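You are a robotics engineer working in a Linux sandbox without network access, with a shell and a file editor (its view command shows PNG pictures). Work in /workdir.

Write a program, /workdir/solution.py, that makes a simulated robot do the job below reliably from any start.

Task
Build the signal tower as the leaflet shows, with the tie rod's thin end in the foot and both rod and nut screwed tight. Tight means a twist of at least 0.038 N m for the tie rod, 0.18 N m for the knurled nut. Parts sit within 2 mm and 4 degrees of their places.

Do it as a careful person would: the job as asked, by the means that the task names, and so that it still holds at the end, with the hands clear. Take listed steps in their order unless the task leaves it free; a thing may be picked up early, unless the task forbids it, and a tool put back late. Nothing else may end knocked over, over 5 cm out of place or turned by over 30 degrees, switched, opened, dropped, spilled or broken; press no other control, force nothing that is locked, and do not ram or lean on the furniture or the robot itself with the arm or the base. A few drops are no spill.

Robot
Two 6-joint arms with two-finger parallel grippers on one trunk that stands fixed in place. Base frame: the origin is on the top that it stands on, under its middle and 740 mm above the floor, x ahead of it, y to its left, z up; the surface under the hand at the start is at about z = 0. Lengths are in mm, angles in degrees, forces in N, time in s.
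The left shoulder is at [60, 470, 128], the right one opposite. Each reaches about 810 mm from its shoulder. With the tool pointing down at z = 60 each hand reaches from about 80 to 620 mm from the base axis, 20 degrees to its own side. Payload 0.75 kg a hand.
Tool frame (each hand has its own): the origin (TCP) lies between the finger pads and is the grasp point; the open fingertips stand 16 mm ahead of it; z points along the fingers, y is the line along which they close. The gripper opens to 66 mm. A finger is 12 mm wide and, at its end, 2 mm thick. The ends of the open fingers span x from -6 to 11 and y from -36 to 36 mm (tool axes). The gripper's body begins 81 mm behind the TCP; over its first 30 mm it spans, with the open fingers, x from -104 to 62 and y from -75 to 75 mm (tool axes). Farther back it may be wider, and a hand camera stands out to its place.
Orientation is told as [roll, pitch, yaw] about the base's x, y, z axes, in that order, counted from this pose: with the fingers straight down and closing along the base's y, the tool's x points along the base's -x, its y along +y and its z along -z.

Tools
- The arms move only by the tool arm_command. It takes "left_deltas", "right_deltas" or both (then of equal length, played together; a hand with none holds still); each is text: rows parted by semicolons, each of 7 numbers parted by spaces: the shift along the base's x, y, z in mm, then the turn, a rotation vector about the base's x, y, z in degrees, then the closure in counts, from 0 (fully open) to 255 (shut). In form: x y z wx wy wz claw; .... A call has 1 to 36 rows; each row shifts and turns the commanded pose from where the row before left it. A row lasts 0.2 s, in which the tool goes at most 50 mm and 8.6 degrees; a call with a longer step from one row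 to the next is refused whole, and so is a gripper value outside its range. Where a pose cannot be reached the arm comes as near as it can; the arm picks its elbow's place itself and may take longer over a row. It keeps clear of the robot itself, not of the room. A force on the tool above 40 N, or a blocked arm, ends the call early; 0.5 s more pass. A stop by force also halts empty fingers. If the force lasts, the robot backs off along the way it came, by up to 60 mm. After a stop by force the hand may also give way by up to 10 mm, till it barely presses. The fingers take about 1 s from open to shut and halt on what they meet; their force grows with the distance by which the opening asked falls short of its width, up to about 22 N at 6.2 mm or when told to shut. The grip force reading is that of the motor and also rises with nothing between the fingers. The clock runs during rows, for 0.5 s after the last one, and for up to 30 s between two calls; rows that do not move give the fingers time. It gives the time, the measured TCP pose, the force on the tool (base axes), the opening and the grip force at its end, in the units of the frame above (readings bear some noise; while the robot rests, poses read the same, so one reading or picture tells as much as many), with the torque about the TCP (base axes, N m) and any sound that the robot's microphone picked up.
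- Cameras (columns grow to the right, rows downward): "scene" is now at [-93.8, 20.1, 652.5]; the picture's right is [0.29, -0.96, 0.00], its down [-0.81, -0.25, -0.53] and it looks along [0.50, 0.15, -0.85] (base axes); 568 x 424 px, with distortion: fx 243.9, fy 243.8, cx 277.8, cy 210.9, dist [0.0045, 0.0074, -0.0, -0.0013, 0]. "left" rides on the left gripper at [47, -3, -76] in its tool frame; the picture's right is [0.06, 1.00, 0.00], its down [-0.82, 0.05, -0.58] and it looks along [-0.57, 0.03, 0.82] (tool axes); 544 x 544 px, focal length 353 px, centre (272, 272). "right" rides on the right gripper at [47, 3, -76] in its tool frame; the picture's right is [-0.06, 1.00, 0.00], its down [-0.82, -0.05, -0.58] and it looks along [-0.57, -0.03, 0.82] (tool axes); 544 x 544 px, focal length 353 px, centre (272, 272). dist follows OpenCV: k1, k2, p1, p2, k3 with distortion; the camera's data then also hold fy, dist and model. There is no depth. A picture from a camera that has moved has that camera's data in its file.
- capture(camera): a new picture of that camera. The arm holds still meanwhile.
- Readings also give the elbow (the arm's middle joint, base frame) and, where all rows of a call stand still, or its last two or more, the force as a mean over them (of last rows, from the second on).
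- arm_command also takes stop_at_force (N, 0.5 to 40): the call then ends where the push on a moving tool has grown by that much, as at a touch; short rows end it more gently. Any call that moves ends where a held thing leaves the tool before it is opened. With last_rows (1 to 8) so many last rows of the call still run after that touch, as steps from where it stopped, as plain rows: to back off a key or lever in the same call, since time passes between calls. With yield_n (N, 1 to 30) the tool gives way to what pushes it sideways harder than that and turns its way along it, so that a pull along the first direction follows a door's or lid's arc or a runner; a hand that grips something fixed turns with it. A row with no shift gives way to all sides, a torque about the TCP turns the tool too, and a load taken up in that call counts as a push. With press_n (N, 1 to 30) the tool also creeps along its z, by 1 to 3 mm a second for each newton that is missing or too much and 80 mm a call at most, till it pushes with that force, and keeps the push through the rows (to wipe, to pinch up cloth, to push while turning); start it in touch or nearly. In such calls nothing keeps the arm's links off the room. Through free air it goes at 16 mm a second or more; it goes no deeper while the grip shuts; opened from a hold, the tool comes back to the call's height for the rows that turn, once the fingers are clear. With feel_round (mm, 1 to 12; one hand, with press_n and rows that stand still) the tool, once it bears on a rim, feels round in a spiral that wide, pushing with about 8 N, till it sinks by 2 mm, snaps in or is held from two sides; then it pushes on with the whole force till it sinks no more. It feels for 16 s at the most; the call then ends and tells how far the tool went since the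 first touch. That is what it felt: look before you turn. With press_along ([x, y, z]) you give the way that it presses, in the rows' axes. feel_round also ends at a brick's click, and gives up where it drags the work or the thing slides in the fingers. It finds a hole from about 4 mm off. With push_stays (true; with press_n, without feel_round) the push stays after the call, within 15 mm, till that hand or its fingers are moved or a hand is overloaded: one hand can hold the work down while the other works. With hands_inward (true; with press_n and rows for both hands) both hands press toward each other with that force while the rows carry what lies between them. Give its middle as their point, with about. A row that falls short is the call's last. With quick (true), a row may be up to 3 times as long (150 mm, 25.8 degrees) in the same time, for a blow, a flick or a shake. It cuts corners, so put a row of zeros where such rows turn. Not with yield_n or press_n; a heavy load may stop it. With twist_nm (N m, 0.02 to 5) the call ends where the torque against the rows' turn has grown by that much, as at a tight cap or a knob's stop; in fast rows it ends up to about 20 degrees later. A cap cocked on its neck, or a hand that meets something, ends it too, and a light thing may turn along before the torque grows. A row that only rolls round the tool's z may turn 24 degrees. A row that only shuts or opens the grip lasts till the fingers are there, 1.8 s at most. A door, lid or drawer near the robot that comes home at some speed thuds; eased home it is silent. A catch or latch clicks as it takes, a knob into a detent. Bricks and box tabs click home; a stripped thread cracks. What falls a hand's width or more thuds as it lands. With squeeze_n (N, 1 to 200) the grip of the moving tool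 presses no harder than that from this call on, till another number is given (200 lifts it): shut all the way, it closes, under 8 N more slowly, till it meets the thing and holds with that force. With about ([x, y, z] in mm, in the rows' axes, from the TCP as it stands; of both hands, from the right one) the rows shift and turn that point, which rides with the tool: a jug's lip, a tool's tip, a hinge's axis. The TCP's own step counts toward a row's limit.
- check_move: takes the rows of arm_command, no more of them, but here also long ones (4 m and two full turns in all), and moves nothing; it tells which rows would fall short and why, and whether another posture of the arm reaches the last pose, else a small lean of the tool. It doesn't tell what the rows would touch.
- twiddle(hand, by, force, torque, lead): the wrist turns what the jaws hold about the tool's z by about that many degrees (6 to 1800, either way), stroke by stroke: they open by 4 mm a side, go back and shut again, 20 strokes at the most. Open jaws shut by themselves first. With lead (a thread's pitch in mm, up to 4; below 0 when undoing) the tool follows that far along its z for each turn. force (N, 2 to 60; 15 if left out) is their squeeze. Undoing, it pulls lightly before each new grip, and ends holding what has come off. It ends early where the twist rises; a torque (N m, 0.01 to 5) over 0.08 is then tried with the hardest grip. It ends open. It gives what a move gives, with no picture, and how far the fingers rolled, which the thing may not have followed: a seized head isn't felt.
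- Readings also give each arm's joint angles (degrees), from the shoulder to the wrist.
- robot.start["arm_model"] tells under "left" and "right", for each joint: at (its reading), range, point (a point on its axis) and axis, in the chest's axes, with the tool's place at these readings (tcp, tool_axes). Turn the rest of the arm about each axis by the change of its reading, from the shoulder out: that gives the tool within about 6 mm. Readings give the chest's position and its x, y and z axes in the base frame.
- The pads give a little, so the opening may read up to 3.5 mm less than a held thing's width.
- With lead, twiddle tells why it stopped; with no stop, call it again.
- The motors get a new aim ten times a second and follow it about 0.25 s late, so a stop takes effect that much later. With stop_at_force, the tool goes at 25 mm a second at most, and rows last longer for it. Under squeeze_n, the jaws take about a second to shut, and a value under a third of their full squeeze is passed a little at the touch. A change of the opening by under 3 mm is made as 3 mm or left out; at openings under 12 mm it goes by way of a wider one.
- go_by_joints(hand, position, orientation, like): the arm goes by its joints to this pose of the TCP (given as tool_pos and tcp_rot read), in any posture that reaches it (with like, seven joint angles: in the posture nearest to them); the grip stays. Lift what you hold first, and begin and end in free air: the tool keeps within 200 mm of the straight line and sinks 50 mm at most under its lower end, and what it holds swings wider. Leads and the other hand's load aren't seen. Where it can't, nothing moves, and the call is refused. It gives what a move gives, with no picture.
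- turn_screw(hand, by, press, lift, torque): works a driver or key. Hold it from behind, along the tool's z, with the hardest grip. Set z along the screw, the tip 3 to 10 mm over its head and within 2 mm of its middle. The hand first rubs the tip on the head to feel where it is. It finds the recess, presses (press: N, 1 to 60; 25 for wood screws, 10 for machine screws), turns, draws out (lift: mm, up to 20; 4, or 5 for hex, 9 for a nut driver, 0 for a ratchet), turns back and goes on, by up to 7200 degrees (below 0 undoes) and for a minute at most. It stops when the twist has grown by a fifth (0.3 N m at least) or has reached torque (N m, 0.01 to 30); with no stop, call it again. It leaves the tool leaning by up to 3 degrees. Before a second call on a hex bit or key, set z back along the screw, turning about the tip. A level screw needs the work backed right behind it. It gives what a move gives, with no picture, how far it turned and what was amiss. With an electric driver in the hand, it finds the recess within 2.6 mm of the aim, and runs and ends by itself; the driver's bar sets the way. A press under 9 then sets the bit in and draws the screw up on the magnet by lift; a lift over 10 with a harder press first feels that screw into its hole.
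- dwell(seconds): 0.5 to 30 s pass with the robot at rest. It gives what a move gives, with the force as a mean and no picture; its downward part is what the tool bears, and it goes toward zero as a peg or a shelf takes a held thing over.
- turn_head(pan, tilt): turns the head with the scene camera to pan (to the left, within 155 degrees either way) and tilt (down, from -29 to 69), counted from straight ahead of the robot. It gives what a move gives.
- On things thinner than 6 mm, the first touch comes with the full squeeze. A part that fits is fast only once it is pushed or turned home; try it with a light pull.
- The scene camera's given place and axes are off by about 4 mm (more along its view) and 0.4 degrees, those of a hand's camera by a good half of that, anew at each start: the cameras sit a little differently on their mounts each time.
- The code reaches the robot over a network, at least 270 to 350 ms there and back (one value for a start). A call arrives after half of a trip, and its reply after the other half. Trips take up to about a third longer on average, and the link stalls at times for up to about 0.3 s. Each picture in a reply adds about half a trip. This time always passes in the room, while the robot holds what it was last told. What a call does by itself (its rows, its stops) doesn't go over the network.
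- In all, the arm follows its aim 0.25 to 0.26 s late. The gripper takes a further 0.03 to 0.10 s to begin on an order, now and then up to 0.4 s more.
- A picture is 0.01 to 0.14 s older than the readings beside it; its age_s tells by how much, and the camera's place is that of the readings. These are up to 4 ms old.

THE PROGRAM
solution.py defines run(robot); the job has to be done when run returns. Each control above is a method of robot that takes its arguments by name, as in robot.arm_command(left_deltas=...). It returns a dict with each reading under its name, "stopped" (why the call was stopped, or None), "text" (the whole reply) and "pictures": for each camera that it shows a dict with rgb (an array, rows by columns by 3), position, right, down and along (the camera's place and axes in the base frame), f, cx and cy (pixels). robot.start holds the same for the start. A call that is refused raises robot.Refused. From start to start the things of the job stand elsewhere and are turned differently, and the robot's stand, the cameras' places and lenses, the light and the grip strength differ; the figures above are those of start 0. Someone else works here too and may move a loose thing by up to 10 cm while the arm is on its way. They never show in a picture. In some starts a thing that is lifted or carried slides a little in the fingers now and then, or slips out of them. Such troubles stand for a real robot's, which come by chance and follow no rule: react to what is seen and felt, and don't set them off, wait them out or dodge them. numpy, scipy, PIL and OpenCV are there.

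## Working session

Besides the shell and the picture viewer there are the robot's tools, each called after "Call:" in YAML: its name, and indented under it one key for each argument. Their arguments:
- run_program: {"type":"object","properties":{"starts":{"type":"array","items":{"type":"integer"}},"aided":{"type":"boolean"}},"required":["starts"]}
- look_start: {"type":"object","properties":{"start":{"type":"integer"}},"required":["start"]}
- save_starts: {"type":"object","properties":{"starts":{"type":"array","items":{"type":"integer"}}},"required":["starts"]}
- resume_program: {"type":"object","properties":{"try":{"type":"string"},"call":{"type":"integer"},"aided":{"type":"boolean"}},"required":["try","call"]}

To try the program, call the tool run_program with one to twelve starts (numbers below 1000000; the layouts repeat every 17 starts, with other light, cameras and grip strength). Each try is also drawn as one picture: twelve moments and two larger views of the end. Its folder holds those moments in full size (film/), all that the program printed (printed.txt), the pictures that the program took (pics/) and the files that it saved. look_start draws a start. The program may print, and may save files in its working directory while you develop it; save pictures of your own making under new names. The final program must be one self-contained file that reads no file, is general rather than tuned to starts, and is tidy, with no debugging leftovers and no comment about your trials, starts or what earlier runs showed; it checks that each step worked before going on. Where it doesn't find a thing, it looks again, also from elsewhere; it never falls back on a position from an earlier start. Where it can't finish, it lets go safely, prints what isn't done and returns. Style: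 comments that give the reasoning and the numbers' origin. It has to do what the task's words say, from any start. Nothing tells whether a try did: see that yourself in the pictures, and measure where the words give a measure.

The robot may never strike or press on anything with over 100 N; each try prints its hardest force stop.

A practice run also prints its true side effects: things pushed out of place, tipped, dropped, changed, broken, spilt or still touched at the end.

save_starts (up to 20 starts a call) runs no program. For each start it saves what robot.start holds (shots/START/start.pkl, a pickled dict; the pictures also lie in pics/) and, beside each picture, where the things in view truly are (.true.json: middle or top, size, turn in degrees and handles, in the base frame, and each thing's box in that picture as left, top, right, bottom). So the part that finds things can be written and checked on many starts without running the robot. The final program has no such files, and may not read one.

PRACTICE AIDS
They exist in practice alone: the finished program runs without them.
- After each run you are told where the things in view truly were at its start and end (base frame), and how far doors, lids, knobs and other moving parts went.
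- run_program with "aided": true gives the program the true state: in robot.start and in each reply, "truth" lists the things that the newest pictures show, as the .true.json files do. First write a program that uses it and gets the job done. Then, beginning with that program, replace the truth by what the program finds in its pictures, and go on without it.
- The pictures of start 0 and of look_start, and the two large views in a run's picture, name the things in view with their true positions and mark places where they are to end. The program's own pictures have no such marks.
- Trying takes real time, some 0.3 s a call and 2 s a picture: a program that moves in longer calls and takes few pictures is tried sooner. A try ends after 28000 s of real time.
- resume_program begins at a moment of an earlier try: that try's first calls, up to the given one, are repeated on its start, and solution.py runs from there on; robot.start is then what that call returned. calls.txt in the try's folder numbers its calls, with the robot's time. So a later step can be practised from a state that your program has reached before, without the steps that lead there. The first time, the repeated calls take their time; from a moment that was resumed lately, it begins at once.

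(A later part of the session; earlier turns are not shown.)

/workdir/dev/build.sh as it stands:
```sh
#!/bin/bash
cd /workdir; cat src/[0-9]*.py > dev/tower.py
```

```bash
cd /workdir; cat src/60_survey.py
```

```text
# ---------------------------------------------------------------------------------- knowing where things are

class Survey(Workplace):
    """Keeps track of the tower and of the loose parts."""

    def __init__(self, robot):
        super().__init__(robot)
        self.tower = None                   # the pose of the foot's underside
        self.tower_is_lost = False          # whether the last look for it was in vain
        self.built = []                     # names of the parts that are on it
        self.done = []                      # and of those that are also screwed tight, if they need it
        self.attempts = 0                   # how often the held part has been tried on it
        self.turned = collections.Counter() # how far the rod and the nut have been turned
        self.twists = {}                    # and the twist that each of them took in the end
        self.parts = {}                     # the loose parts whose places are known, by name
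        self.seen_in = {}                   # the view that last showed each of them
        self.rod_lead = None                # how clearly the loose rod's thin end showed; None until it is measured

    # ---- the tower

    def set_tower(self, point):
        self.tower = shift([*point[:2], BOARD_TOP])
        top = max([FOOT.height] + [SEATS[name] + SHAPES[name].height for name in self.built[1:8]])
        self.room.things.update(base=(self.tower, FOOT.radius, 0, 18), stack=(self.tower, TIER.radius + 1, 0, top))
        self.room.things.pop("mast", None)
        if self.built:
            self.room.things["mast"] = (self.tower, NUT.radius if "nut" in self.built else ROD.radius, 0, ROD_TOP + 10)

    def add(self, name):
        """Count a part as on the tower."""
        self.built.append(name)
        self.turned[name] = 0
        self.set_tower(origin(self.tower))

    def tower_shape(self):
        """The tower as far as it is built; the shiny rod and the nut, whose heights vary, are left out."""
        return Shape.stack([(FOOT, 0)] + [(SHAPES[name], SEATS[name]) for name in self.built[1:8]])

    def see_tower(self, view):
        """Measure the tower in a view and return its pose: it is loose, so a touch or a person may move it."""
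        shape, spread = self.tower_shape(), [3, 3, 1, 0.2]
        pose, score = fit_shape(shape, self.tower, [view], spread)
        for enough, steps in ((0.6, [0]), (0.45, np.arange(-90, 91, 30))):
            if score < enough:
                places = shift(np.array([(x, y, 0) for x in steps for y in steps])) @ self.tower
                pose, score = best_of([(pose, score)] + locate(shape, places, view, 20, spread))
        trace("tower", round(score, 2), origin(pose) - origin(self.tower), axis_of(pose)[:2] * 57.3)  # dev
        self.tower_is_lost = score < 0.4
        if self.tower_is_lost:
            raise Failed("the tower was not seen")
        moved = norm(origin(pose) - origin(self.tower))
        self.set_tower(origin(pose))
        if moved > 12:                                      # too far for the moves that were planned
            raise Failed(f"the tower stands {moved:.0f} mm from where it was")
        return pose

    def find_tower(self):
        """Look for the tower with a free hand, from high above the place where it stood."""
        points = origin(self.tower) + np.r_[circle(12) * 60, circle(12) * 120]
        self.see_tower(self.watch(points, np.ones(len(points)), 330, 410, 40))

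    def is_seated(self, name, view):
        """Whether the view shows the named part where it should be on the tower, rather than caught higher up."""
        shape, seat = SHAPES[name], SEATS[name] + THREAD * (name == "nut")
        (pose, score), (_, caught) = (locate(shape, [self.tower @ shift(Z * (seat + up))], view, 4, [2, 2, 1.5, 0.3])[0] for up in (0, 6))
        trace("seated", name, round(score, 2), round(caught, 2), has_colour(view, name, pose))  # dev
        return score > max(0.4, caught - 0.1) and has_colour(view, name, pose)

    def find_kit(self):
        """Find the board and the foot with the scene camera."""
        for pan, tilt in ((0, 62), (0, 50), (20, 58), (-20, 58)):
            self.read(self.robot.turn_head(pan=pan, tilt=tilt))
            board, foot, score = find_board(View(self.robot.capture(camera="scene")["pictures"]["scene"], self.casts["scene"]))
            if score > 0.25:
                return board, origin(foot)
        raise Failed("the board and the foot were not found")

    def calibrate(self, arm):
        """Look at the board from many postures until the arm's model is good; returns the views."""
        board, foot, side = origin(self.room.board), origin(self.tower), Y * arm.side
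        # First the board's far end and its near edge, which fix all six ways a camera can be off; then the foot.
        aims = [(board + 60 * X + 300 * side, 300, 20), (board - 120 * X + 300 * side, 300, 20), (board - 120 * X + 130 * side, 300, 20),
                (board + 70 * X + 130 * side, 300, 20), (foot, 240, 35), (foot, 200, 40), (foot, 260, 40)]
        views = []
        for target, distance, slant in aims * 2:
            qs = self.viewpoints(arm, np.tile(target, (600, 1)), 0.9 * distance, 1.1 * distance, slant)
            qs = qs[np.argsort(np.abs(qs - arm.q).max(1))[:40]]
            # The posture about which the model knows least, without going far for it.
            gains = [np.linalg.slogdet(arm.expect_camera(q)[1])[1] - np.abs(q - arm.q).max() / 25 for q in qs]
            if gains:
                self.travel(arm, qs[np.argmax(gains)])
                views.append(self.look(arm))
            for view in views:
                view.pose = arm.camera(view.q, arm.errors)
            if self.landmark is None and len(arm.sightings) >= 4 and target is foot:
                with contextlib.suppress(Failed):           # the next view of the foot will serve as well
                    self.see_tower(views[-1])
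                    self.set_tower(origin(fit_shape(FOOT, self.tower, views[2:], [2, 2, 0.05, 0.02])[0]))
                    self.landmark = self.tower
            if len(arm.sightings) >= len(aims) and self.landmark is not None:
                self.park(arm)
                return views
        raise Failed(f"the {arm.name} camera could not be calibrated on the board")

    def prepare(self):
        """Find the board, which fixes the frame of the whole job, calibrate both arms on it and find the parts."""
        self.landmark = None
        self.room.board = find_board(View(self.robot.start["pictures"]["scene"], self.casts["scene"]))[0]
        for arm in self.arms:
            self.park(arm)
        self.room.board, foot = self.find_kit()
        self.set_tower(foot)
        for k, point in enumerate(apply(self.room.board, np.array(RESTS_AT))):
            self.room.things[f"rest {k}"] = (along(point + Z * 20, X @ self.room.board[:3, :3].T), 8, -17, 17)
        views = [view for arm in self.arms for view in self.calibrate(arm)]
        self.landmark = None
        self.scan(views)
        self.search("rod", views)

    # ---- the loose parts

    def note(self, name, pose, view=None):
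        self.parts[name], self.seen_in[name] = Part(SHAPES[name], pose), view and self.uncluttered(view, name)
        self.room.put(name, *self.parts[name])
        trace("found", name, apply(inv(self.room.board), SHAPES[name].middle(pose)[None])[0], round(angle(axis_of(pose), Z)))  # dev

    def forget(self, name):
        if name in self.parts:
            self.hint = SHAPES[name].middle(self.parts.pop(name).pose)
            del self.room.things[name]

    def forget_all(self):
        for name in self.parts:
            del self.room.things[name]
        self.parts = {}

    def missing(self):
        return [name for name in SEARCH_ORDER if name not in self.parts and name not in self.built]

    def uncluttered(self, view, wanted=None):
        """A copy of the view without the robot, the leaflet, the tower and the known parts other than the wanted one."""
        view = view.copy()
        for name, (pose, radius, low, high) in self.room.things.items():
            if name != wanted and not name.startswith("rest"):
                for z in np.arange(low, high, 100.0):       # in pieces, as the top may lie behind the camera
                    view.hide(cylinder_hull(pose, radius + 2, z, min(z + 100, high)))
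        for arm in self.arms:
            view.hide(cylinder_hull(shift(origin(arm.nominal_base) * [1, 1, 0]), 112, 0, 130))
        view.hide(apply(self.room.board, LEAFLET))
        return view

    def scan(self, views):
        """Look through pictures for the parts that are missing."""
        board, names = self.room.board, [name for name in self.missing() if name != "rod"]
        spots = [(*spot, view) for view in views for spot in likely_spots(self.uncluttered(view), names)] if names else []
        for name in names:
            best = (0.6, None, None)
            for _, _, point, view in sorted((spot for spot in spots if spot[0] == name), key=lambda spot: -spot[1]):
                clear = self.uncluttered(view)
                if best[0] < 0.75 and clear.sees(clear.project(point[None]))[0]:
                    pose, score = recognise(name, clear, point, board)
                    middle = SHAPES[name].middle(pose)[None]
                    if score > best[0] and has_colour(clear, name, pose) and clear.sees(clear.project(middle))[0]:
                        best = (score, pose, view)
            if best[1] is not None:
                self.note(name, *best[1:])
        if "rod" in self.missing():
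            fits = [place_rod([RodView(self.uncluttered(view), board)], board, self.rng) for view in views]
            ends, support = max(fits, key=lambda fit: fit[1][0])
            if support[0] > LEAST_SUPPORT:
                self.note("rod", rod_pose(ends))
                self.rod_lead = None

    def measure_rod(self):
        """Look at the loose rod from either side in turn, until its height and its thin end are clear."""
        board, pose, views = self.room.board, self.parts["rod"].pose, []
        ends = rod_ends(ROD.middle(pose), axis_of(pose))
        for side in (1, -1, 1, -1, 1):
            # Only a part of it may have been seen, so look at its line well beyond both ends.
            line = np.linspace(*(ends + 40 * unit(ends - ends[::-1])), 15)
            view = self.watch(line, np.ones(len(line)), 230, 300, 30, side * pose[:3, 1])
            views.append(RodView(self.uncluttered(view, "rod"), board))
            ends, supports = place_rod(views, board, self.rng)
            trace("measure rod", np.round(supports * 100), apply(inv(board), ends).round(1).tolist(), [round(1000 * v.thin_end_lead(ends), 1) for v in views])  # dev
            if supports.max() < LEAST_SUPPORT:
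                self.forget("rod")
                return
            sights = np.array([np.cross(ends[0] - v.eye, ends[1] - v.eye) for v, s in zip(views, supports) if s > supports.max() / 2])
            # The thin end lacks about a hundredth of the outline's area, and leads by half of that in each view.
            lead = sum(view.thin_end_lead(ends) for view in views)
            trace("   base", angle(sights[:, None], sights).max().round())  # dev
            if angle(sights[:, None], sights).max() > 20 and (abs(lead) > 0.006 or not lead and len(views) > 2):
                break
        self.note("rod", rod_pose(ends if lead >= 0 else ends[::-1]))
        self.rod_lead = abs(lead)

    def search(self, name, views=()):
        """Look round until the named part is known, and the others too if a few looks will do: they are in the way."""
        points = GRID[::10, ::10].reshape(-1, 3)
        points = points[(self.room.distance(points, ("floor", *self.parts)) > 5) & (norm(np.abs(points[:, :2]) - SHOULDER[:2]) > 130)]
        weights = np.exp(-np.maximum(off_board(self.room.board, points), 0) / 60)
        if self.hint is not None:
            weights += 30 * np.exp(-(norm((points - self.hint)[:, :2]) / 100) ** 2)
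        for view in views:
            weights[view.shows(points)] *= 0.1
        for attempt in range(20):
            if name == "rod" and name in self.parts and self.rod_lead is None:
                self.measure_rod()
            if name in self.parts and (attempt >= 8 or not self.missing()):
                return
            view = self.watch(points, weights)
            self.scan([view])
            weights[view.shows(points)] *= 0.1
            if attempt == 12 and name not in self.parts:    # another part may have been taken for it, or noted in its place
                self.forget_all()
        raise Failed(f"the {name} was not found")

    def confirm(self, name, view):
        """Measure a part anew in a close view; if it is no longer there, forget it and look for it in that view."""
        shape, pose = self.parts[name]
        middle, clear = shape.middle(pose), self.uncluttered(view, name)
        if shape is ROD:
            # This view does not show both ends, so only the rod's line is taken from it.
            close = RodView(clear, self.room.board)
            line = close.match_near(rod_ends(middle, axis_of(pose)))[1]
            ends = rod_ends(origin(line) + line[:3, 0] * ((middle - origin(line)) @ line[:3, 0]), line[:3, 0])
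            seen, score = rod_pose(ends), close.support(ends[None])[0]
            there = score > 0.05 and norm(ends.mean(0) - middle) < 4
        else:
            seen, score = recognise(name, clear, middle, self.room.board, self.seen_in.pop(name))
            there = score > 0.45 and norm(shape.middle(seen) - middle) < 12
        trace("confirm", name, round(score, 2), shape.middle(seen) - middle, there)  # dev
        if there:
            self.note(name, seen, view)
        else:
            self.forget(name)
            self.scan([view])
        return there
```

```bash
cd /workdir; sed -n 1,250p src/70_job.py
```

```text
# ---------------------------------------------------------------------------------- the job

HEADINGS = np.arange(0, 360, 5.0)
# Grasps as (height on the part, lean from its axis, how far the TCP stays back), the best first.
# The hand comes from the side so that the rod can rise through the part past the camera, and
# takes the low parts with its fingertips to keep them off the board.
GRASPS = {ROD: [(102, 62, 7), (102, 75, 10), (102, 90, 14.5)],
          TIER: [(22, 47, 0), (22, 42, 0), (22, 52, 0), (24, 32, 2), (24, 20, 4), (22, 62, 0)],
          COVER: [(12, 40, 10), (12, 30, 10), (12, 18, 10), (11, 55, 10)],
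          NUT: [(12.5, 40, 10), (12.5, 30, 10), (12.5, 18, 10), (11, 55, 8)]}
GRASPS[BUZZER] = GRASPS[TIER]
HOVER = 60.0                                    # from this high the camera measures a part before the grasp
# For each thread: the TCP's height above the foot's underside, the twist (N m) that the task calls tight,
# and how far it is turned quickly. On the thin rod the fingers slip harmlessly once it is home; the nut
# begins to bear a sixth of a turn before its six are up, and would drag the tower round if overdone.
Screw = collections.namedtuple("Screw", "height tight quick")
SCREWS = {"rod": Screw(HOLE + 165, 0.038, 360 * THREAD + 240), "nut": Screw(SEATS["nut"] + 22.5, 0.18, 360 * THREAD - 60)}
TORQUE_NOISE = 0.03                             # N m, the scatter of the wrist's readings


def opening(shape):
    """A gap that leaves 8 mm or more on either side of a part."""
    return min(66, 2 * shape.radius + (22 if shape is ROD else 17))


def fits(shape, gap):
    """Whether shut fingers with this gap hold such a part; their pads give by up to 3.5 mm."""
    return -5 < gap - 2 * shape.radius < 2


def grasp_path(grasps):
    """The way down to each grasp, square to the line along which the fingers close."""
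    y = grasps[:, :3, 1]
    return shift(unit(Z - y * y[:, 2:])[:, None] * np.array([[HOVER], [HOVER / 2], [0]])) @ grasps[:, None]


def squared(pose):
    """A held part's pose in the tool frame, spun about its own axis until its y lies along the tool's."""
    return pose @ turn(2, np.degrees(np.arctan2(-pose[1, 0], pose[1, 1])))


def fitting_way(name):
    """Where a part's underside goes on its way onto the tower, with x toward the hand's back; the
    last point is for the empty hand. A part is first held beyond the rod, so that the camera sees both."""
    shape = SHAPES[name]
    top, end = (HOLE + 30, HOLE - 3) if shape is ROD else (ROD_TOP + 10, SEATS[name] + 5 * (shape is NUT))
    return np.array([(-(shape.radius + 18) * (shape is not ROD), 0, top), *np.linspace(Z * top, Z * end, 6), (55, 0, end + 3)])


def holding_at(arm, tower, heading, point):
    """The tool's pose with the held part's underside at a point of its way onto the tower."""
    return tower @ turn(2, heading) @ shift(point) @ inv(arm.load.pose)


class Job(Survey):

    # ---- taking a part

    def plan_grasp(self, name, part, to_fit):
        """The best arm and grasp path for a part, or None; to_fit asks for a grasp in which it can go on the tower."""
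        shape, plans = part.shape, []
        any_grasps = [(shape.height / 2, lean, 12) for lean in range(-165, 181, 15)]
        if shape is ROD:                                    # by the fingertips, wherever they find room
            any_grasps = [(height, 90, back) for height in (102, 80, 124, 58, 146, 40, 164) for back in (10, 14.5)]
        for rank, (height, lean, back) in enumerate(GRASPS[shape] if to_fit else any_grasps):
            grasps = tool_pose(Z * height, HEADINGS, lean) @ shift(-Z * back)
            paths = grasp_path(part.pose @ grasps)
            # A part that is to be put down again is best taken with the hand leaning by 45 degrees.
            handicap = 8 * rank if to_fit or shape is ROD else np.abs(angle(axis_of(paths[:, 0]), -Z) - 45) / 1.5
            for arm in self.arms:
                worth = self.rate(arm, paths, opening(shape), (name,)) - handicap
                plans.append((worth.max(), arm, paths[worth.argmax()], inv(grasps[0])))
        for worth, arm, path, held in sorted(plans, key=lambda plan: -plan[0]):
            if worth > -np.inf and (not to_fit or self.plan_fitting(arm, name, held) is not None):
                return arm, path
        return None

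    def fetch(self, name):
        """Take a part in a grasp in which it can go on the tower; returns the arm."""
        confirmed = False
        for _ in range(10):
            self.search(name)
            # A part that lies awkwardly, or a rod whose ends could not be told apart, is first put down better.
            part = self.parts[name]
            plan = (name != "rod" or self.rod_lead) and self.plan_grasp(name, part, True)
            to_fit, plan = bool(plan), plan or self.plan_grasp(name, part, False)
            if plan is None:                                # its pose may have been misjudged
                self.forget(name)
                continue
            arm, path = plan
            off = untwist(inv(arm.tool()) @ path[0])
            if confirmed and norm(off[:3]) < 25 and norm(off[3:]) < 20:
                self.take(arm, name, path)
                if to_fit:
                    return arm
                self.put_down(arm, name)
                confirmed = False
            else:
                self.park(self.other(arm))
                self.grip(arm, opening(SHAPES[name]))
                self.travel(arm, arm.joints(path[0]))
                confirmed = self.confirm(name, self.look(arm))
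        raise Failed(f"the {name} could not be taken")

    def take(self, arm, name, path):
        """Go down a grasp path, shut the fingers on the part and lift it."""
        shape, pose = self.parts[name]
        try:
            self.straight(arm, path[1])
            if self.straight(arm, path[2], 8, stop_at_force=20):
                raise Failed(f"the hand met something on its way down to the {name}")
            self.settle(arm, np.zeros(3), origin(path[2]), 1.5, 1.0)
            gap = self.grip(arm, 0)
            trace("take", name, origin(path[2]) - origin(arm.tool()), gap, arm.q)  # dev
            if not fits(shape, gap):
                raise Failed(f"the fingers shut to {gap:.0f} mm at the {name}")
        except Failed:
            self.grip(arm, opening(shape))
            self.straight(arm, path[0])
            raise
        finally:
            self.forget(name)
            self.rod_lead, self.attempts = None, 0
        # The pads have centred the part and set it square to them.
        held = inv(arm.tool()) @ pose
        arm.load = Part(shape, squared(along(origin(held) * [1, 0, 1], axis_of(held) * [1, 0, 1])))
        self.straight(arm, shift(Z * (HOVER + 10)) @ arm.tool())

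    def resting_places(self, arm, shape):
        """Sets of free poses for putting a part down: the rod in its rests, any other upright, or else on its side."""
        def free(poses, *ignore):
            return poses[self.room.distance(apply(poses, shape_balls(shape, np.eye(4))[:, :3]), ("floor", *ignore)).min(-1) > 15]

        ways = [(0, shape.height / 2), (-90, shape.radius), (90, shape.radius)]     # lean, and height of the middle
        if shape is ROD:
            ways = itertools.product((-90, 90), (9, 15))    # as low as the fingertips, which reach past it, allow
            lying = self.room.board @ shift(SLOT) @ turn(0, np.array([-90, 90])) @ shift(-Z * ROD.height / 2)
            yield free(lying @ turn(2, HEADINGS[::3])[:, None], "rest 0", "rest 1")
        spots = GRID[::10, ::10].reshape(-1, 3)
        spots = spots[off_board(self.room.board, spots) < -45]
        # About 370 mm from its shoulder an arm can come from all sides.
        worth = np.minimum(self.room.distance(spots, ("floor",)), 110) - np.abs(norm(spots - origin(arm.nominal_base)) - 370) / 4
        for (lean, height), spot in itertools.product(ways, spots[np.argsort(-worth)[:24:2]]):
            middle = np.r_[spot[:2], BOARD_TOP + height]
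            poses = free(shift(middle) @ turn(2, HEADINGS[::3]) @ turn(1, lean) @ shift(-Z * shape.height / 2))
            yield poses[(off_board(self.room.board, apply(poses, np.array([0 * Z, shape.height * Z]))) < -20).all(1)]

    def put_down(self, arm, name=None):
        """Put the held part where there is room; a named one so that it can then be taken to fit it."""
        shape, held = arm.load.shape, self.see_load(arm, self.look(arm))
        for poses in filter(len, self.resting_places(arm, shape)):
            paths = grasp_path(poses @ inv(held))
            worth = self.rate(arm, paths, opening(shape))
            for k in np.argsort(-worth)[:4]:
                if worth[k] > -np.inf and (name is None or self.plan_grasp(name, Part(shape, poses[k]), True)):
                    self.travel(arm, arm.joints(paths[k, 0]))
                    self.straight(arm, shift(Z * 8) @ paths[k, 2])
                    self.straight(arm, shift(-Z) @ paths[k, 2], 3)
                    arm.load = None
                    self.grip(arm, opening(shape))
                    self.straight(arm, paths[k, 0])
                    if name:
                        self.note(name, poses[k])
                    return
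        raise Failed("there is no place to put the part down")

    def see_load(self, arm, view):
        """Measure how the held part sits in the fingers, where it may have slid; returns its pose in the tool frame."""
        shape, held = arm.load
        tool, whole = arm.tool(view.q), view.copy()
        whole.free[:] = 1                                   # the part is in front of the fingers
        pose, score = fit_shape(shape, tool @ held, [whole], [2, 1, 2, 3])
        if score < 0.6:
            # It can only slide between the pads and swing about the line through them.
            swung = tool @ turn(1, np.arange(-30, 31, 5.0)) @ held
            pose, score = best_of([(pose, score)] + locate(shape, swung, whole, 12, [2, 1, 2, 3]))
        trace("held", round(score, 2), untwist(inv(held) @ inv(tool) @ pose))  # dev
        if score > 0.35:
            arm.load = Part(shape, squared(inv(tool) @ pose))
        return arm.load.pose

    # ---- fitting it

    def plan_fitting(self, arm, name, held):
        """The best heading from which the arm can fit a part held like this, or None."""
        paths = self.tower @ turn(2, HEADINGS)[:, None] @ shift(fitting_way(name)) @ inv(held)
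        worth = self.rate(arm, paths, opening(SHAPES[name]), (name,))
        return HEADINGS[worth.argmax()] if worth.max() > -np.inf else None

    def face_tower(self, arm, height, heading=None):
        """Bring a hand's camera to see the tower at a height, if need be square to a heading."""
        point = origin(self.tower) + Z * height
        qs = self.viewpoints(arm, np.tile(point, (3000, 1)), 160, 220, 58)
        if not len(qs):
            raise Failed(f"the {arm.name} camera cannot get to see the tower")
        rays = unit(origin(arm.camera(qs, arm.errors)) - point)
        aslant = norm(rays[:, :2]) if heading is None else np.abs(rays @ turn(2, heading)[:3, 1])
        self.grip(arm, 66)
        self.travel(arm, qs[np.argmax(aslant - norm((qs - arm.q) * JOINT_SWEEP) / 1000)])

    def see_rod_tip(self, arm):
        """Measure the held rod with both cameras, each against the foot; returns the way from its tip to the hole."""
        views = [self.look(self.other(arm)), self.look(arm)]
        tool, held = arm.tool(views[1].q), arm.load.pose
        for view in views:
            around = view.copy()
            around.hide(ROD.hull(tool @ held, 1))
            # The fingers hide too much of the foot from the holding hand's camera to search for it there.
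            foot = self.see_tower(around) if view is views[0] else fit_shape(FOOT, self.tower, [around], [2, 2, 0.5, 0.02])[0]
            view.pose = shift(apply(self.tower, Z[None] * HOLE)[0] - apply(foot, Z[None] * HOLE)[0]) @ view.pose
        keep(self, views, "tip")  # dev
        pose, score = fit_shape(ROD, tool @ held, views, [2, 2, 2, 2], (8, 5, 3, 2))
        if score < 0.7:                                     # it has slid and swung between the pads
            guesses = tool @ turn(1, np.arange(-30, 31, 2.0)) @ held @ shift(X * np.array([[-6], [0], [6]]))[:, None]
            pose, score = best_of(fit_shape(ROD, guess, views, [2, 2, 2, 2], (8, 5, 3, 2)) for guess in guesses.reshape(-1, 4, 4))
        # A slide along its length shows only at the tip, so it has to be tried out.
        slid = best_of(fit_shape(ROD, pose @ shift(Z * up), views, [1, 1, 2, 0.5], (3, 2, 2)) for up in np.arange(-18, 10, 3.0))
        trace("  rod", round(score, 2), round(slid[1], 2), untwist(inv(tool @ held) @ pose), (origin(slid[0]) - origin(pose))[2].round(1), "tip", origin(pose) - origin(self.tower) - Z * HOLE)  # dev
        if slid[1] > score + 0.03:
            pose, score = slid
        if score < 0.45:
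            raise Failed("the rod could not be made out in the fingers")
        arm.load = Part(ROD, squared(inv(tool) @ pose))
        return origin(self.tower) + Z * HOLE - origin(pose)

    def insert_rod(self, arm, heading):
        """Stand the rod's thin end in the foot's hole."""
        self.face_tower(self.other(arm), HOLE + 15, heading)
        self.see_rod_tip(arm)
        self.straight(arm, holding_at(arm, self.tower, heading, Z * (HOLE + 10)), 8)
        for _ in range(3):
            self.settle(arm, origin(arm.load.pose), origin(self.tower) + Z * (HOLE + 4), 0.5)
            way = self.see_rod_tip(arm)
            if norm(way[:2]) < 1:
                break
        # The tip sinks 2.6 mm before its thread meets the foot's; the rest is the soft arm's push.
        self.straight(arm, shift(Z * (way[2] - 7)) @ arm.tool(), 3)
        way = self.see_rod_tip(arm)
        if norm(way[:2]) > 1.3 or abs(way[2] - 2.6) > 1.4:
            raise Failed("the rod's tip did not find the hole")

    def thread(self, arm, name, heading):
        """Lower a part over the rod onto the one below, or the nut onto the rod's thread."""
        shape, view = SHAPES[name], self.look(arm)
        keep(self, [view], name + "_over")  # dev
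        view.hide(shape.hull(arm.tool(view.q) @ self.see_load(arm, view), 1))
        tower = self.see_tower(view)
        # The bore forgives little over 1 mm, and the tower's base does not place the rod's top that well.
```

```bash
cd /workdir; sed -n 251,490p src/70_job.py; cat dev/go.py dev/faults.py dev/stub.sh
```

```text
        top = find_rod_top(view, tower @ shift(Z * ROD_TOP))
        trace("rod top", top - apply(tower, Z[None] * ROD_TOP)[0])  # dev
        tower = along(origin(tower), top - origin(tower))

        def lower_to(height, pace, **options):
            """Returns by how much the part stays above that height."""
            self.straight(arm, holding_at(arm, tower, heading, Z * height), pace, **options)
            lag = origin(inv(tower) @ arm.tool() @ arm.load.pose) - Z * height
            trace("lower", round(height), lag, self.reply[arm.name + "_wrist_force"], self.reply["stopped"])  # dev
            return lag[2]

        lower_to(ROD_TOP + 10, 15)
        lower_to(ROD_TOP + 3, 5)
        # A part that is off catches on the rod: the nut at once, the others 3 mm down, at the end of their funnel.
        # Aim it just above that, then work it down past it; the nut meets the rod's thread 6.6 mm down.
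        catch = 0 if shape is NUT else -3
        self.settle(arm, origin(arm.load.pose), top + Z * (catch + 3), 0.6)
        self.settle(arm, origin(arm.load.pose), top + Z * (catch - 3), 1.2, tries=4)
        entered = lower_to(ROD_TOP + catch - 7, 3) < 4.5
        if entered and shape is not NUT:
            entered = lower_to(SEATS[name] + 8, 10, stop_at_force=20) < 6 and lower_to(SEATS[name] - 3, 4) < 7
        if not entered:
            raise Failed(f"the {name} did not go down the rod")

    def check_seat(self, arm, name):
        """Make sure that the part just let go is on the tower, if need be from elsewhere."""
        for attempt in range(3):
            if attempt:
                self.face_tower(arm, SEATS[name])
            view = self.look(arm)
            keep(self, [view], name + "_after")  # dev
            with contextlib.suppress(Failed):
                self.see_tower(view)
                if self.is_seated(name, view):
                    return
        self.built.remove(name)
        raise Failed(f"the {name} is not on its seat")

    def mount(self, name):
        """Take a part, unless a hand holds it already, and put it on the tower."""
        arm = next((arm for arm in self.arms if arm.load), None) or self.fetch(name)
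        heading, way = self.plan_fitting(arm, name, arm.load.pose), fitting_way(name)
        self.attempts += 1
        if heading is None or self.attempts > 4:
            self.put_down(arm, name)
            raise Failed(f"the {name} has to be taken anew")
        if name != "rod":
            self.park(self.other(arm))
        self.travel(arm, arm.joints(holding_at(arm, self.tower, heading, way[0])))
        try:
            if name == "rod":
                self.insert_rod(arm, heading)
            else:
                self.thread(arm, name, heading)
        except Slipped:
            print(f"The {name} slipped over its place; it may have come down there.")
        except Failed:
            # Lift it clear, straight up, so that the next attempt starts in free air.
            sunk = origin(self.tower)[2] + way[0, 2] - origin(arm.tool() @ arm.load.pose)[2]
            self.straight(arm, shift(Z * sunk) @ arm.tool(), 10)
            raise
        arm.load = None
        self.add(name)
        self.grip(arm, opening(SHAPES[name]))
        self.straight(arm, shift(turn(2, heading)[:3, 0] * 55 + Z * 3) @ arm.tool())
        if name != "rod":                                   # the fingers check the rod when they screw it in
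            self.check_seat(arm, name)

    # ---- screwing

    def roll(self, arm, angles, gap=None, **options):
        """Turn the wrist's last joint through the angles, all other joints at rest; then set the gap."""
        poses = arm.command @ turn(2, np.array(angles, float) - arm.read_joints(arm.command)[5])
        return self.send(arm, poses, None if gap is None else claw_for(gap), **options)

    def roll_back(self, arm, name, start):
        """Let go of the rod or the nut and roll the wrist back to an angle."""
        self.roll(arm, [arm.q[5]], 2 * SHAPES[name].radius + 11)
        self.roll(arm, np.linspace(arm.q[5], start, int(abs(arm.q[5] - start) / 22) + 2)[1:])

    def take_hold(self, arm, name, point):
        """Shut the fingers on the rod or the nut, with the TCP at the point."""
        if not self.turned[name] or norm(origin(arm.tool()) - point) > 2.5:
            self.settle(arm, np.zeros(3), point, 0.7)
            # Turning shakes the joints loose, so no lead may be left in their command.
            self.command_joints(arm, arm.q)
        self.roll(arm, [arm.q[5]], 0)

    def turn_on(self, arm, name, point, angles, **options):
        """Turn what the fingers hold; returns why the robot stopped early, or None."""
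        if not fits(SHAPES[name], arm.gap) or norm(origin(arm.tool()) - point) > 6:
            raise Failed(f"the fingers have lost their hold of the {name}")
        before = arm.q[5]
        stop = self.roll(arm, angles, **options)
        self.turned[name] += arm.q[5] - before
        return stop

    def wrist_torque(self, arm):
        """The torque against a clockwise turn."""
        return -np.dot(self.reply[arm.name + "_moment"], axis_of(chain(arm.q)[2]))

    def run_down(self, arm, name, point):
        """Turn by quick strokes of 300 degrees, for as long as they can do no harm."""
        while self.turned[name] + 300 <= SCREWS[name].quick:
            self.roll_back(arm, name, -150)
            self.take_hold(arm, name, point)
            stop = self.turn_on(arm, name, point, np.cumsum([-150, 6, 6, 12] + [23] * 12), twist_nm=0.12)
            trace("stroke", name, round(self.turned[name]), arm.gap, origin(arm.tool()) - point, stop and stop[:30])  # dev
            if stop:
                return

    def feel_stroke(self, arm, name, point):
        """Turn by steps of 5 degrees until the twist is safely over what counts as tight, the fingers slip or
        the wrist is at its end; returns the twist. A stop on torque will not do: the wrist swings back after it."""
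        self.roll_back(arm, name, -160)
        friction, felt, peak = [], [], 0
        for aim in range(-155, -80, 5):                     # the wrist's own friction, felt with open fingers
            self.roll(arm, [aim])
            friction.append(self.wrist_torque(arm))
        self.take_hold(arm, name, point)
        for aim in range(-80, 165, 5):
            self.turn_on(arm, name, point, [aim])
            felt.append(self.wrist_torque(arm) - np.mean(friction[1:]))
            for count in (4, 8, 16, 32):                    # the margin is four standard errors
                if len(felt) > count and np.mean(felt[-count:]) > SCREWS[name].tight + 4 * TORQUE_NOISE / count ** 0.5:
                    trace("tighten", name, round(np.mean(friction[1:]), 3), np.round(np.array(felt) * 1000).astype(int))  # dev
                    return np.mean(felt[-count:])
            # When the pads slip over the nut's knurl, the twist falls off sharply.
            peak = max(peak, sum(felt[-4:]) / 4)
            if peak > 4 * TORQUE_NOISE and np.mean(felt[-2:]) < peak - 2.5 * TORQUE_NOISE:
                trace("tighten drop", name, round(np.mean(friction[1:]), 3), np.round(np.array(felt) * 1000).astype(int))  # dev
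                return peak
        trace("tighten slip", name, round(np.mean(friction[1:]), 3), np.round(np.array(felt) * 1000).astype(int))  # dev
        return np.mean(felt[-32:])

    def tighten(self, arm, name, point):
        """Turn on by feel until it is tight, or as tight as the fingers can make it; returns the twist."""
        tight, before = SCREWS[name].tight, 0
        for _ in range(10):
            now = self.feel_stroke(arm, name, point)
            # A twist that has risen but goes no higher in a second stroke is all that the fingers can give.
            if now > tight + 0.02 or min(now, before) > tight / 2:
                return max(now, before)
            before = now
        raise Failed(f"the {name} did not get tight")

    def screw(self, name):
        """Turn the rod or the nut from straight above until it is tight."""
        arm = min(self.arms, key=lambda arm: norm(origin(arm.nominal_base) - origin(self.tower)))
        shoulder = origin(arm.nominal_base) - origin(self.tower)
        heading = np.degrees(np.arctan2(shoulder[1], shoulder[0])) + 180

        def above(tower, up=0.0, out=0.0):
            return tower @ tool_pose(Z * (SCREWS[name].height + up), heading, 0) @ shift(X * out)

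        # So high up the arm is almost stretched; it comes in sideways from its shoulder's side.
        self.park(self.other(arm))
        self.grip(arm, 40)
        self.travel(arm, arm.joints(above(self.tower, 12, 50)))
        view = self.look(arm)
        keep(self, [view], name + "_screw")  # dev
        tower, turned_before = self.see_tower(view), self.turned[name]
        try:
            self.straight(arm, above(tower, 8), 10)
            self.straight(arm, above(tower), 5)
            self.command_joints(arm, arm.q)
            self.run_down(arm, name, origin(above(tower)))
            self.twists[name] = self.tighten(arm, name, origin(above(tower)))
        except Failed:
            # If the very first grip on a tower just measured finds nothing, the part is not there.
            if self.turned[name] == turned_before and arm.gap < SHAPES[name].radius:
                self.built.remove(name)
            raise
        finally:
            self.roll(arm, [arm.q[5]], 40)
            self.roll(arm, np.linspace(arm.q[5], arm.joints(above(tower))[5], 10))
            self.straight(arm, above(tower, 8), 5)
            self.straight(arm, above(tower, 12, 55))

    # ---- the whole

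    def fit(self, name):
        """One step of the leaflet, from wherever an earlier attempt has left it."""
        if self.tower_is_lost:
            self.find_tower()
        if name not in self.built:
            self.mount(name)
        if name in SCREWS:
            self.screw(name)
        self.done.append(name)
        mark(self, name)  # dev

    def persist(self, step, *arguments):
        """Do a step, trying again from the state that a failure leaves, for some 20 minutes at the most.

        Once the arms have met things three times, the room is not as it is thought to be, and nothing is tried twice.
        """
        deadline = self.reply["time_s"] + 1200
        for attempts_left in reversed(range(16)):
            try:
                return step(*arguments)
            except self.mishaps as why:
                if not attempts_left or self.reply["time_s"] > deadline or self.bumps >= 3:
                    raise
                print(f"Trying again: {why}.")
                trace(traceback.format_exc(-3))  # dev
                for arm in self.arms:
                    arm.command_known = False
                if not any(arm.load for arm in self.arms):  # a missed or dropped part may have moved others
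                    self.forget_all()

    def build(self):
        for name in SHAPES:
            if name not in self.done:
                self.persist(self.fit, name)

    def withdraw(self):
        """Put down what is still held and fold both arms away."""
        for arm in sorted(self.arms, key=lambda arm: arm.load is not None):
            try:
                if arm.load:
                    self.persist(self.put_down, arm)
                self.persist(self.park, arm)
            except self.mishaps as why:
                print(f"The {arm.name} arm stays where it is: {why}.")


def run(robot):
    job = Job(robot)
    try:
        job.persist(job.prepare)
        job.build()
    except job.mishaps as why:
        print(f"Giving up: {why}.")
    job.withdraw()
    left = [name for name in SHAPES if name not in job.done]
    print("Not fitted: " + ", ".join(left) + "." if left else "The tower is built.")
    for name, twist_felt in job.twists.items():
        short = "" if twist_felt >= SCREWS[name].tight else ", short of tight: the fingers slip on it"
        print(f"The {name} took a twist of {twist_felt:.3f} N m{short}.")
import os
os.environ['OMP_NUM_THREADS']='1'; os.environ['OPENBLAS_NUM_THREADS']='1'
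from harness import *
import hooks, tower, faults
faults.install()
def run(robot):
    robot=Proxy(robot); hooks.S['robot']=robot; t0=time.process_time()
    try:
        if robot.start['time_s']>0:
            w=hooks.thaw(pickle.load(open(open('/workdir/dev/resume.txt').read().strip(),'rb'))); w.robot=robot; w.mishaps=(tower.Failed,robot.Refused,ValueError); w.__dict__.setdefault("twists",{}); hooks.S['n']=w.call; w.read(robot.start)
        else:
            w=tower.Job(robot); w.persist(w.prepare); hooks.mark(w,'prepared')
        try: w.build()
        except faults.Stop: print('STOP',w.built,w.reply['time_s']); return
        except w.mishaps as e: print('GIVING UP',e); hooks.trace(traceback.format_exc())
        w.withdraw(); print('END',len(w.done),{k:round(float(v),3) for k,v in w.twists.items()},w.reply['time_s'],'cpu',round(time.process_time()-t0))
    except Exception as e:
        print('FAILED',repr(e)); hooks.trace(traceback.format_exc())
    finally: robot.save()
import os,re,json,numpy as np, tower as t
from tower import *
from hooks import trace
class Stop(Exception): pass
def install():
    try: plan=json.load(open('/workdir/dev/faults.json')).get(re.search(r'start(\d+)',os.getcwd())[1],[])
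    except Exception: plan=[]
    rng=np.random.default_rng(int(re.search(r'start(\d+)',os.getcwd())[1]))
    def due(when,name):
        for f in plan:
            if f[:2]==[when,name]: plan.remove(f); trace('#### FAULT',f); return f[2:] or [None]
    def drop(w,arm):
        load=arm.load; arm.load=None; w.grip(arm,min(66,2*load.shape.radius+20)); w.read(w.robot.dwell(seconds=1)); arm.load=load; w.grip(arm,0); print('fault: did not drop')
    J=t.Job; take,fit,insert,thread,planf,screw=J.take,J.fit,J.insert_rod,J.thread,J.plan_fitting,J.screw
    def take2(w,arm,name,path):
        take(w,arm,name,path)
        if f:=due('lift',name):
            a=rng.uniform(0,6.28); w.straight(arm,shift(np.array([np.cos(a),np.sin(a),0])*(f[0] or 0))@arm.tool()); drop(w,arm)
        if f:=due('carry',name):
            h=w.plan_fitting(arm,name,arm.load.pose); q=arm.joints(holding_at(arm,w.tower,h,fitting_way(name)[0]))
            route=find_route(arm.q,q,lambda qs:w.clearance(arm,qs,above=45),w.rng); qs=np.vstack([joint_line(a,b,1.0) for a,b in zip([arm.q]+route,route)])
            w.travel(arm,qs[int(len(qs)*f[0])]); drop(w,arm)
        if f:=due('swing',name):
            arm.load=Part(arm.load.shape,shift([f[1],0,f[2]])@turn(1,f[0])@arm.load.pose)
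        if f:=due('tower',name):
            a=rng.uniform(0,6.28); w.set_tower(origin(w.tower)+np.array([np.cos(a),np.sin(a),0])*f[0])
    def insert2(w,arm,heading):
        if f:=due('over','rod'):
            w.straight(arm,holding_at(arm,w.tower,heading,np.array([f[0],0,HOLE+30]))); drop(w,arm)
        insert(w,arm,heading)
    def thread2(w,arm,name,heading):
        if due('over',name): drop(w,arm)
        if f:=due('top',name):
            w.straight(arm,holding_at(arm,w.tower,heading,np.array([f[0],0,ROD_TOP+5]))); drop(w,arm)
        thread(w,arm,name,heading)
    def screw2(w,name):
        if f:=due('screw',name):
            a=rng.uniform(0,6.28); w.set_tower(origin(w.tower)+np.array([np.cos(a),np.sin(a),0])*f[0])
        screw(w,name)
    def flip(w):
        w.note('rod',w.parts['rod'].pose@shift(Z*ROD.height)@turn(0,180))
    def fit2(w,name):
        if due('flip',name): flip(w)
        if due('ends',name):
            for tag in ('thick','thin'):
                if tag=='thick': flip(w)
                arm=w.fetch('rod'); h=w.plan_fitting(arm,'rod',arm.load.pose)
                w.travel(arm,arm.joints(holding_at(arm,w.tower,h,fitting_way('rod')[0])))
                for k in range(5):
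                    w.face_tower(w.other(arm),HOLE+15,h+[0,0,25,-25,50][k]); t.keep(w,[w.look(w.other(arm)),w.look(arm)],tag)
                if tag=='thin': raise Stop
                w.park(w.other(arm)); arm.load=Part(ROD,squared(arm.load.pose@shift(Z*ROD.height)@turn(0,180))); w.put_down(arm,'rod')
        fit(w,name)
        if due('stop',name): raise Stop
    rd=J.run_down
    def rd2(w,arm,name,point):
        if any(f[:2]==['stop_screw',name] for f in plan):
            w.roll_back(arm,name,-150); w.take_hold(arm,name,point); w.turn_on(arm,name,point,[-140]); raise Stop
        rd(w,arm,name,point)
    J.run_down=rd2
    J.take,J.fit,J.insert_rod,J.thread,J.screw=take2,fit2,insert2,thread2,screw2
#!/bin/bash
cd /workdir; sh dev/build.sh; printf "import sys; sys.path.insert(0,'/workdir/dev')\nfrom go import run\n" > solution.py
```

```bash
cd /workdir; cat > dev/faults.json <<'E'
{"106": [["lift","white",20]], "107": [["carry","green",0.5]], "108": [["lift","cover",10],["carry","red",0.7]], "109": [["lift","nut",10]],
 "110": [["carry","buzzer",0.3]], "111": [["lift","red",30],["carry","cover",0.5]], "112": [["carry","blue",0.6]], "113": [["carry","orange",0.4],["carry","nut",0.3]]}
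E
sh dev/stub.sh; cat solution.py
```

```text
import sys; sys.path.insert(0,'/workdir/dev')
from go import run
```

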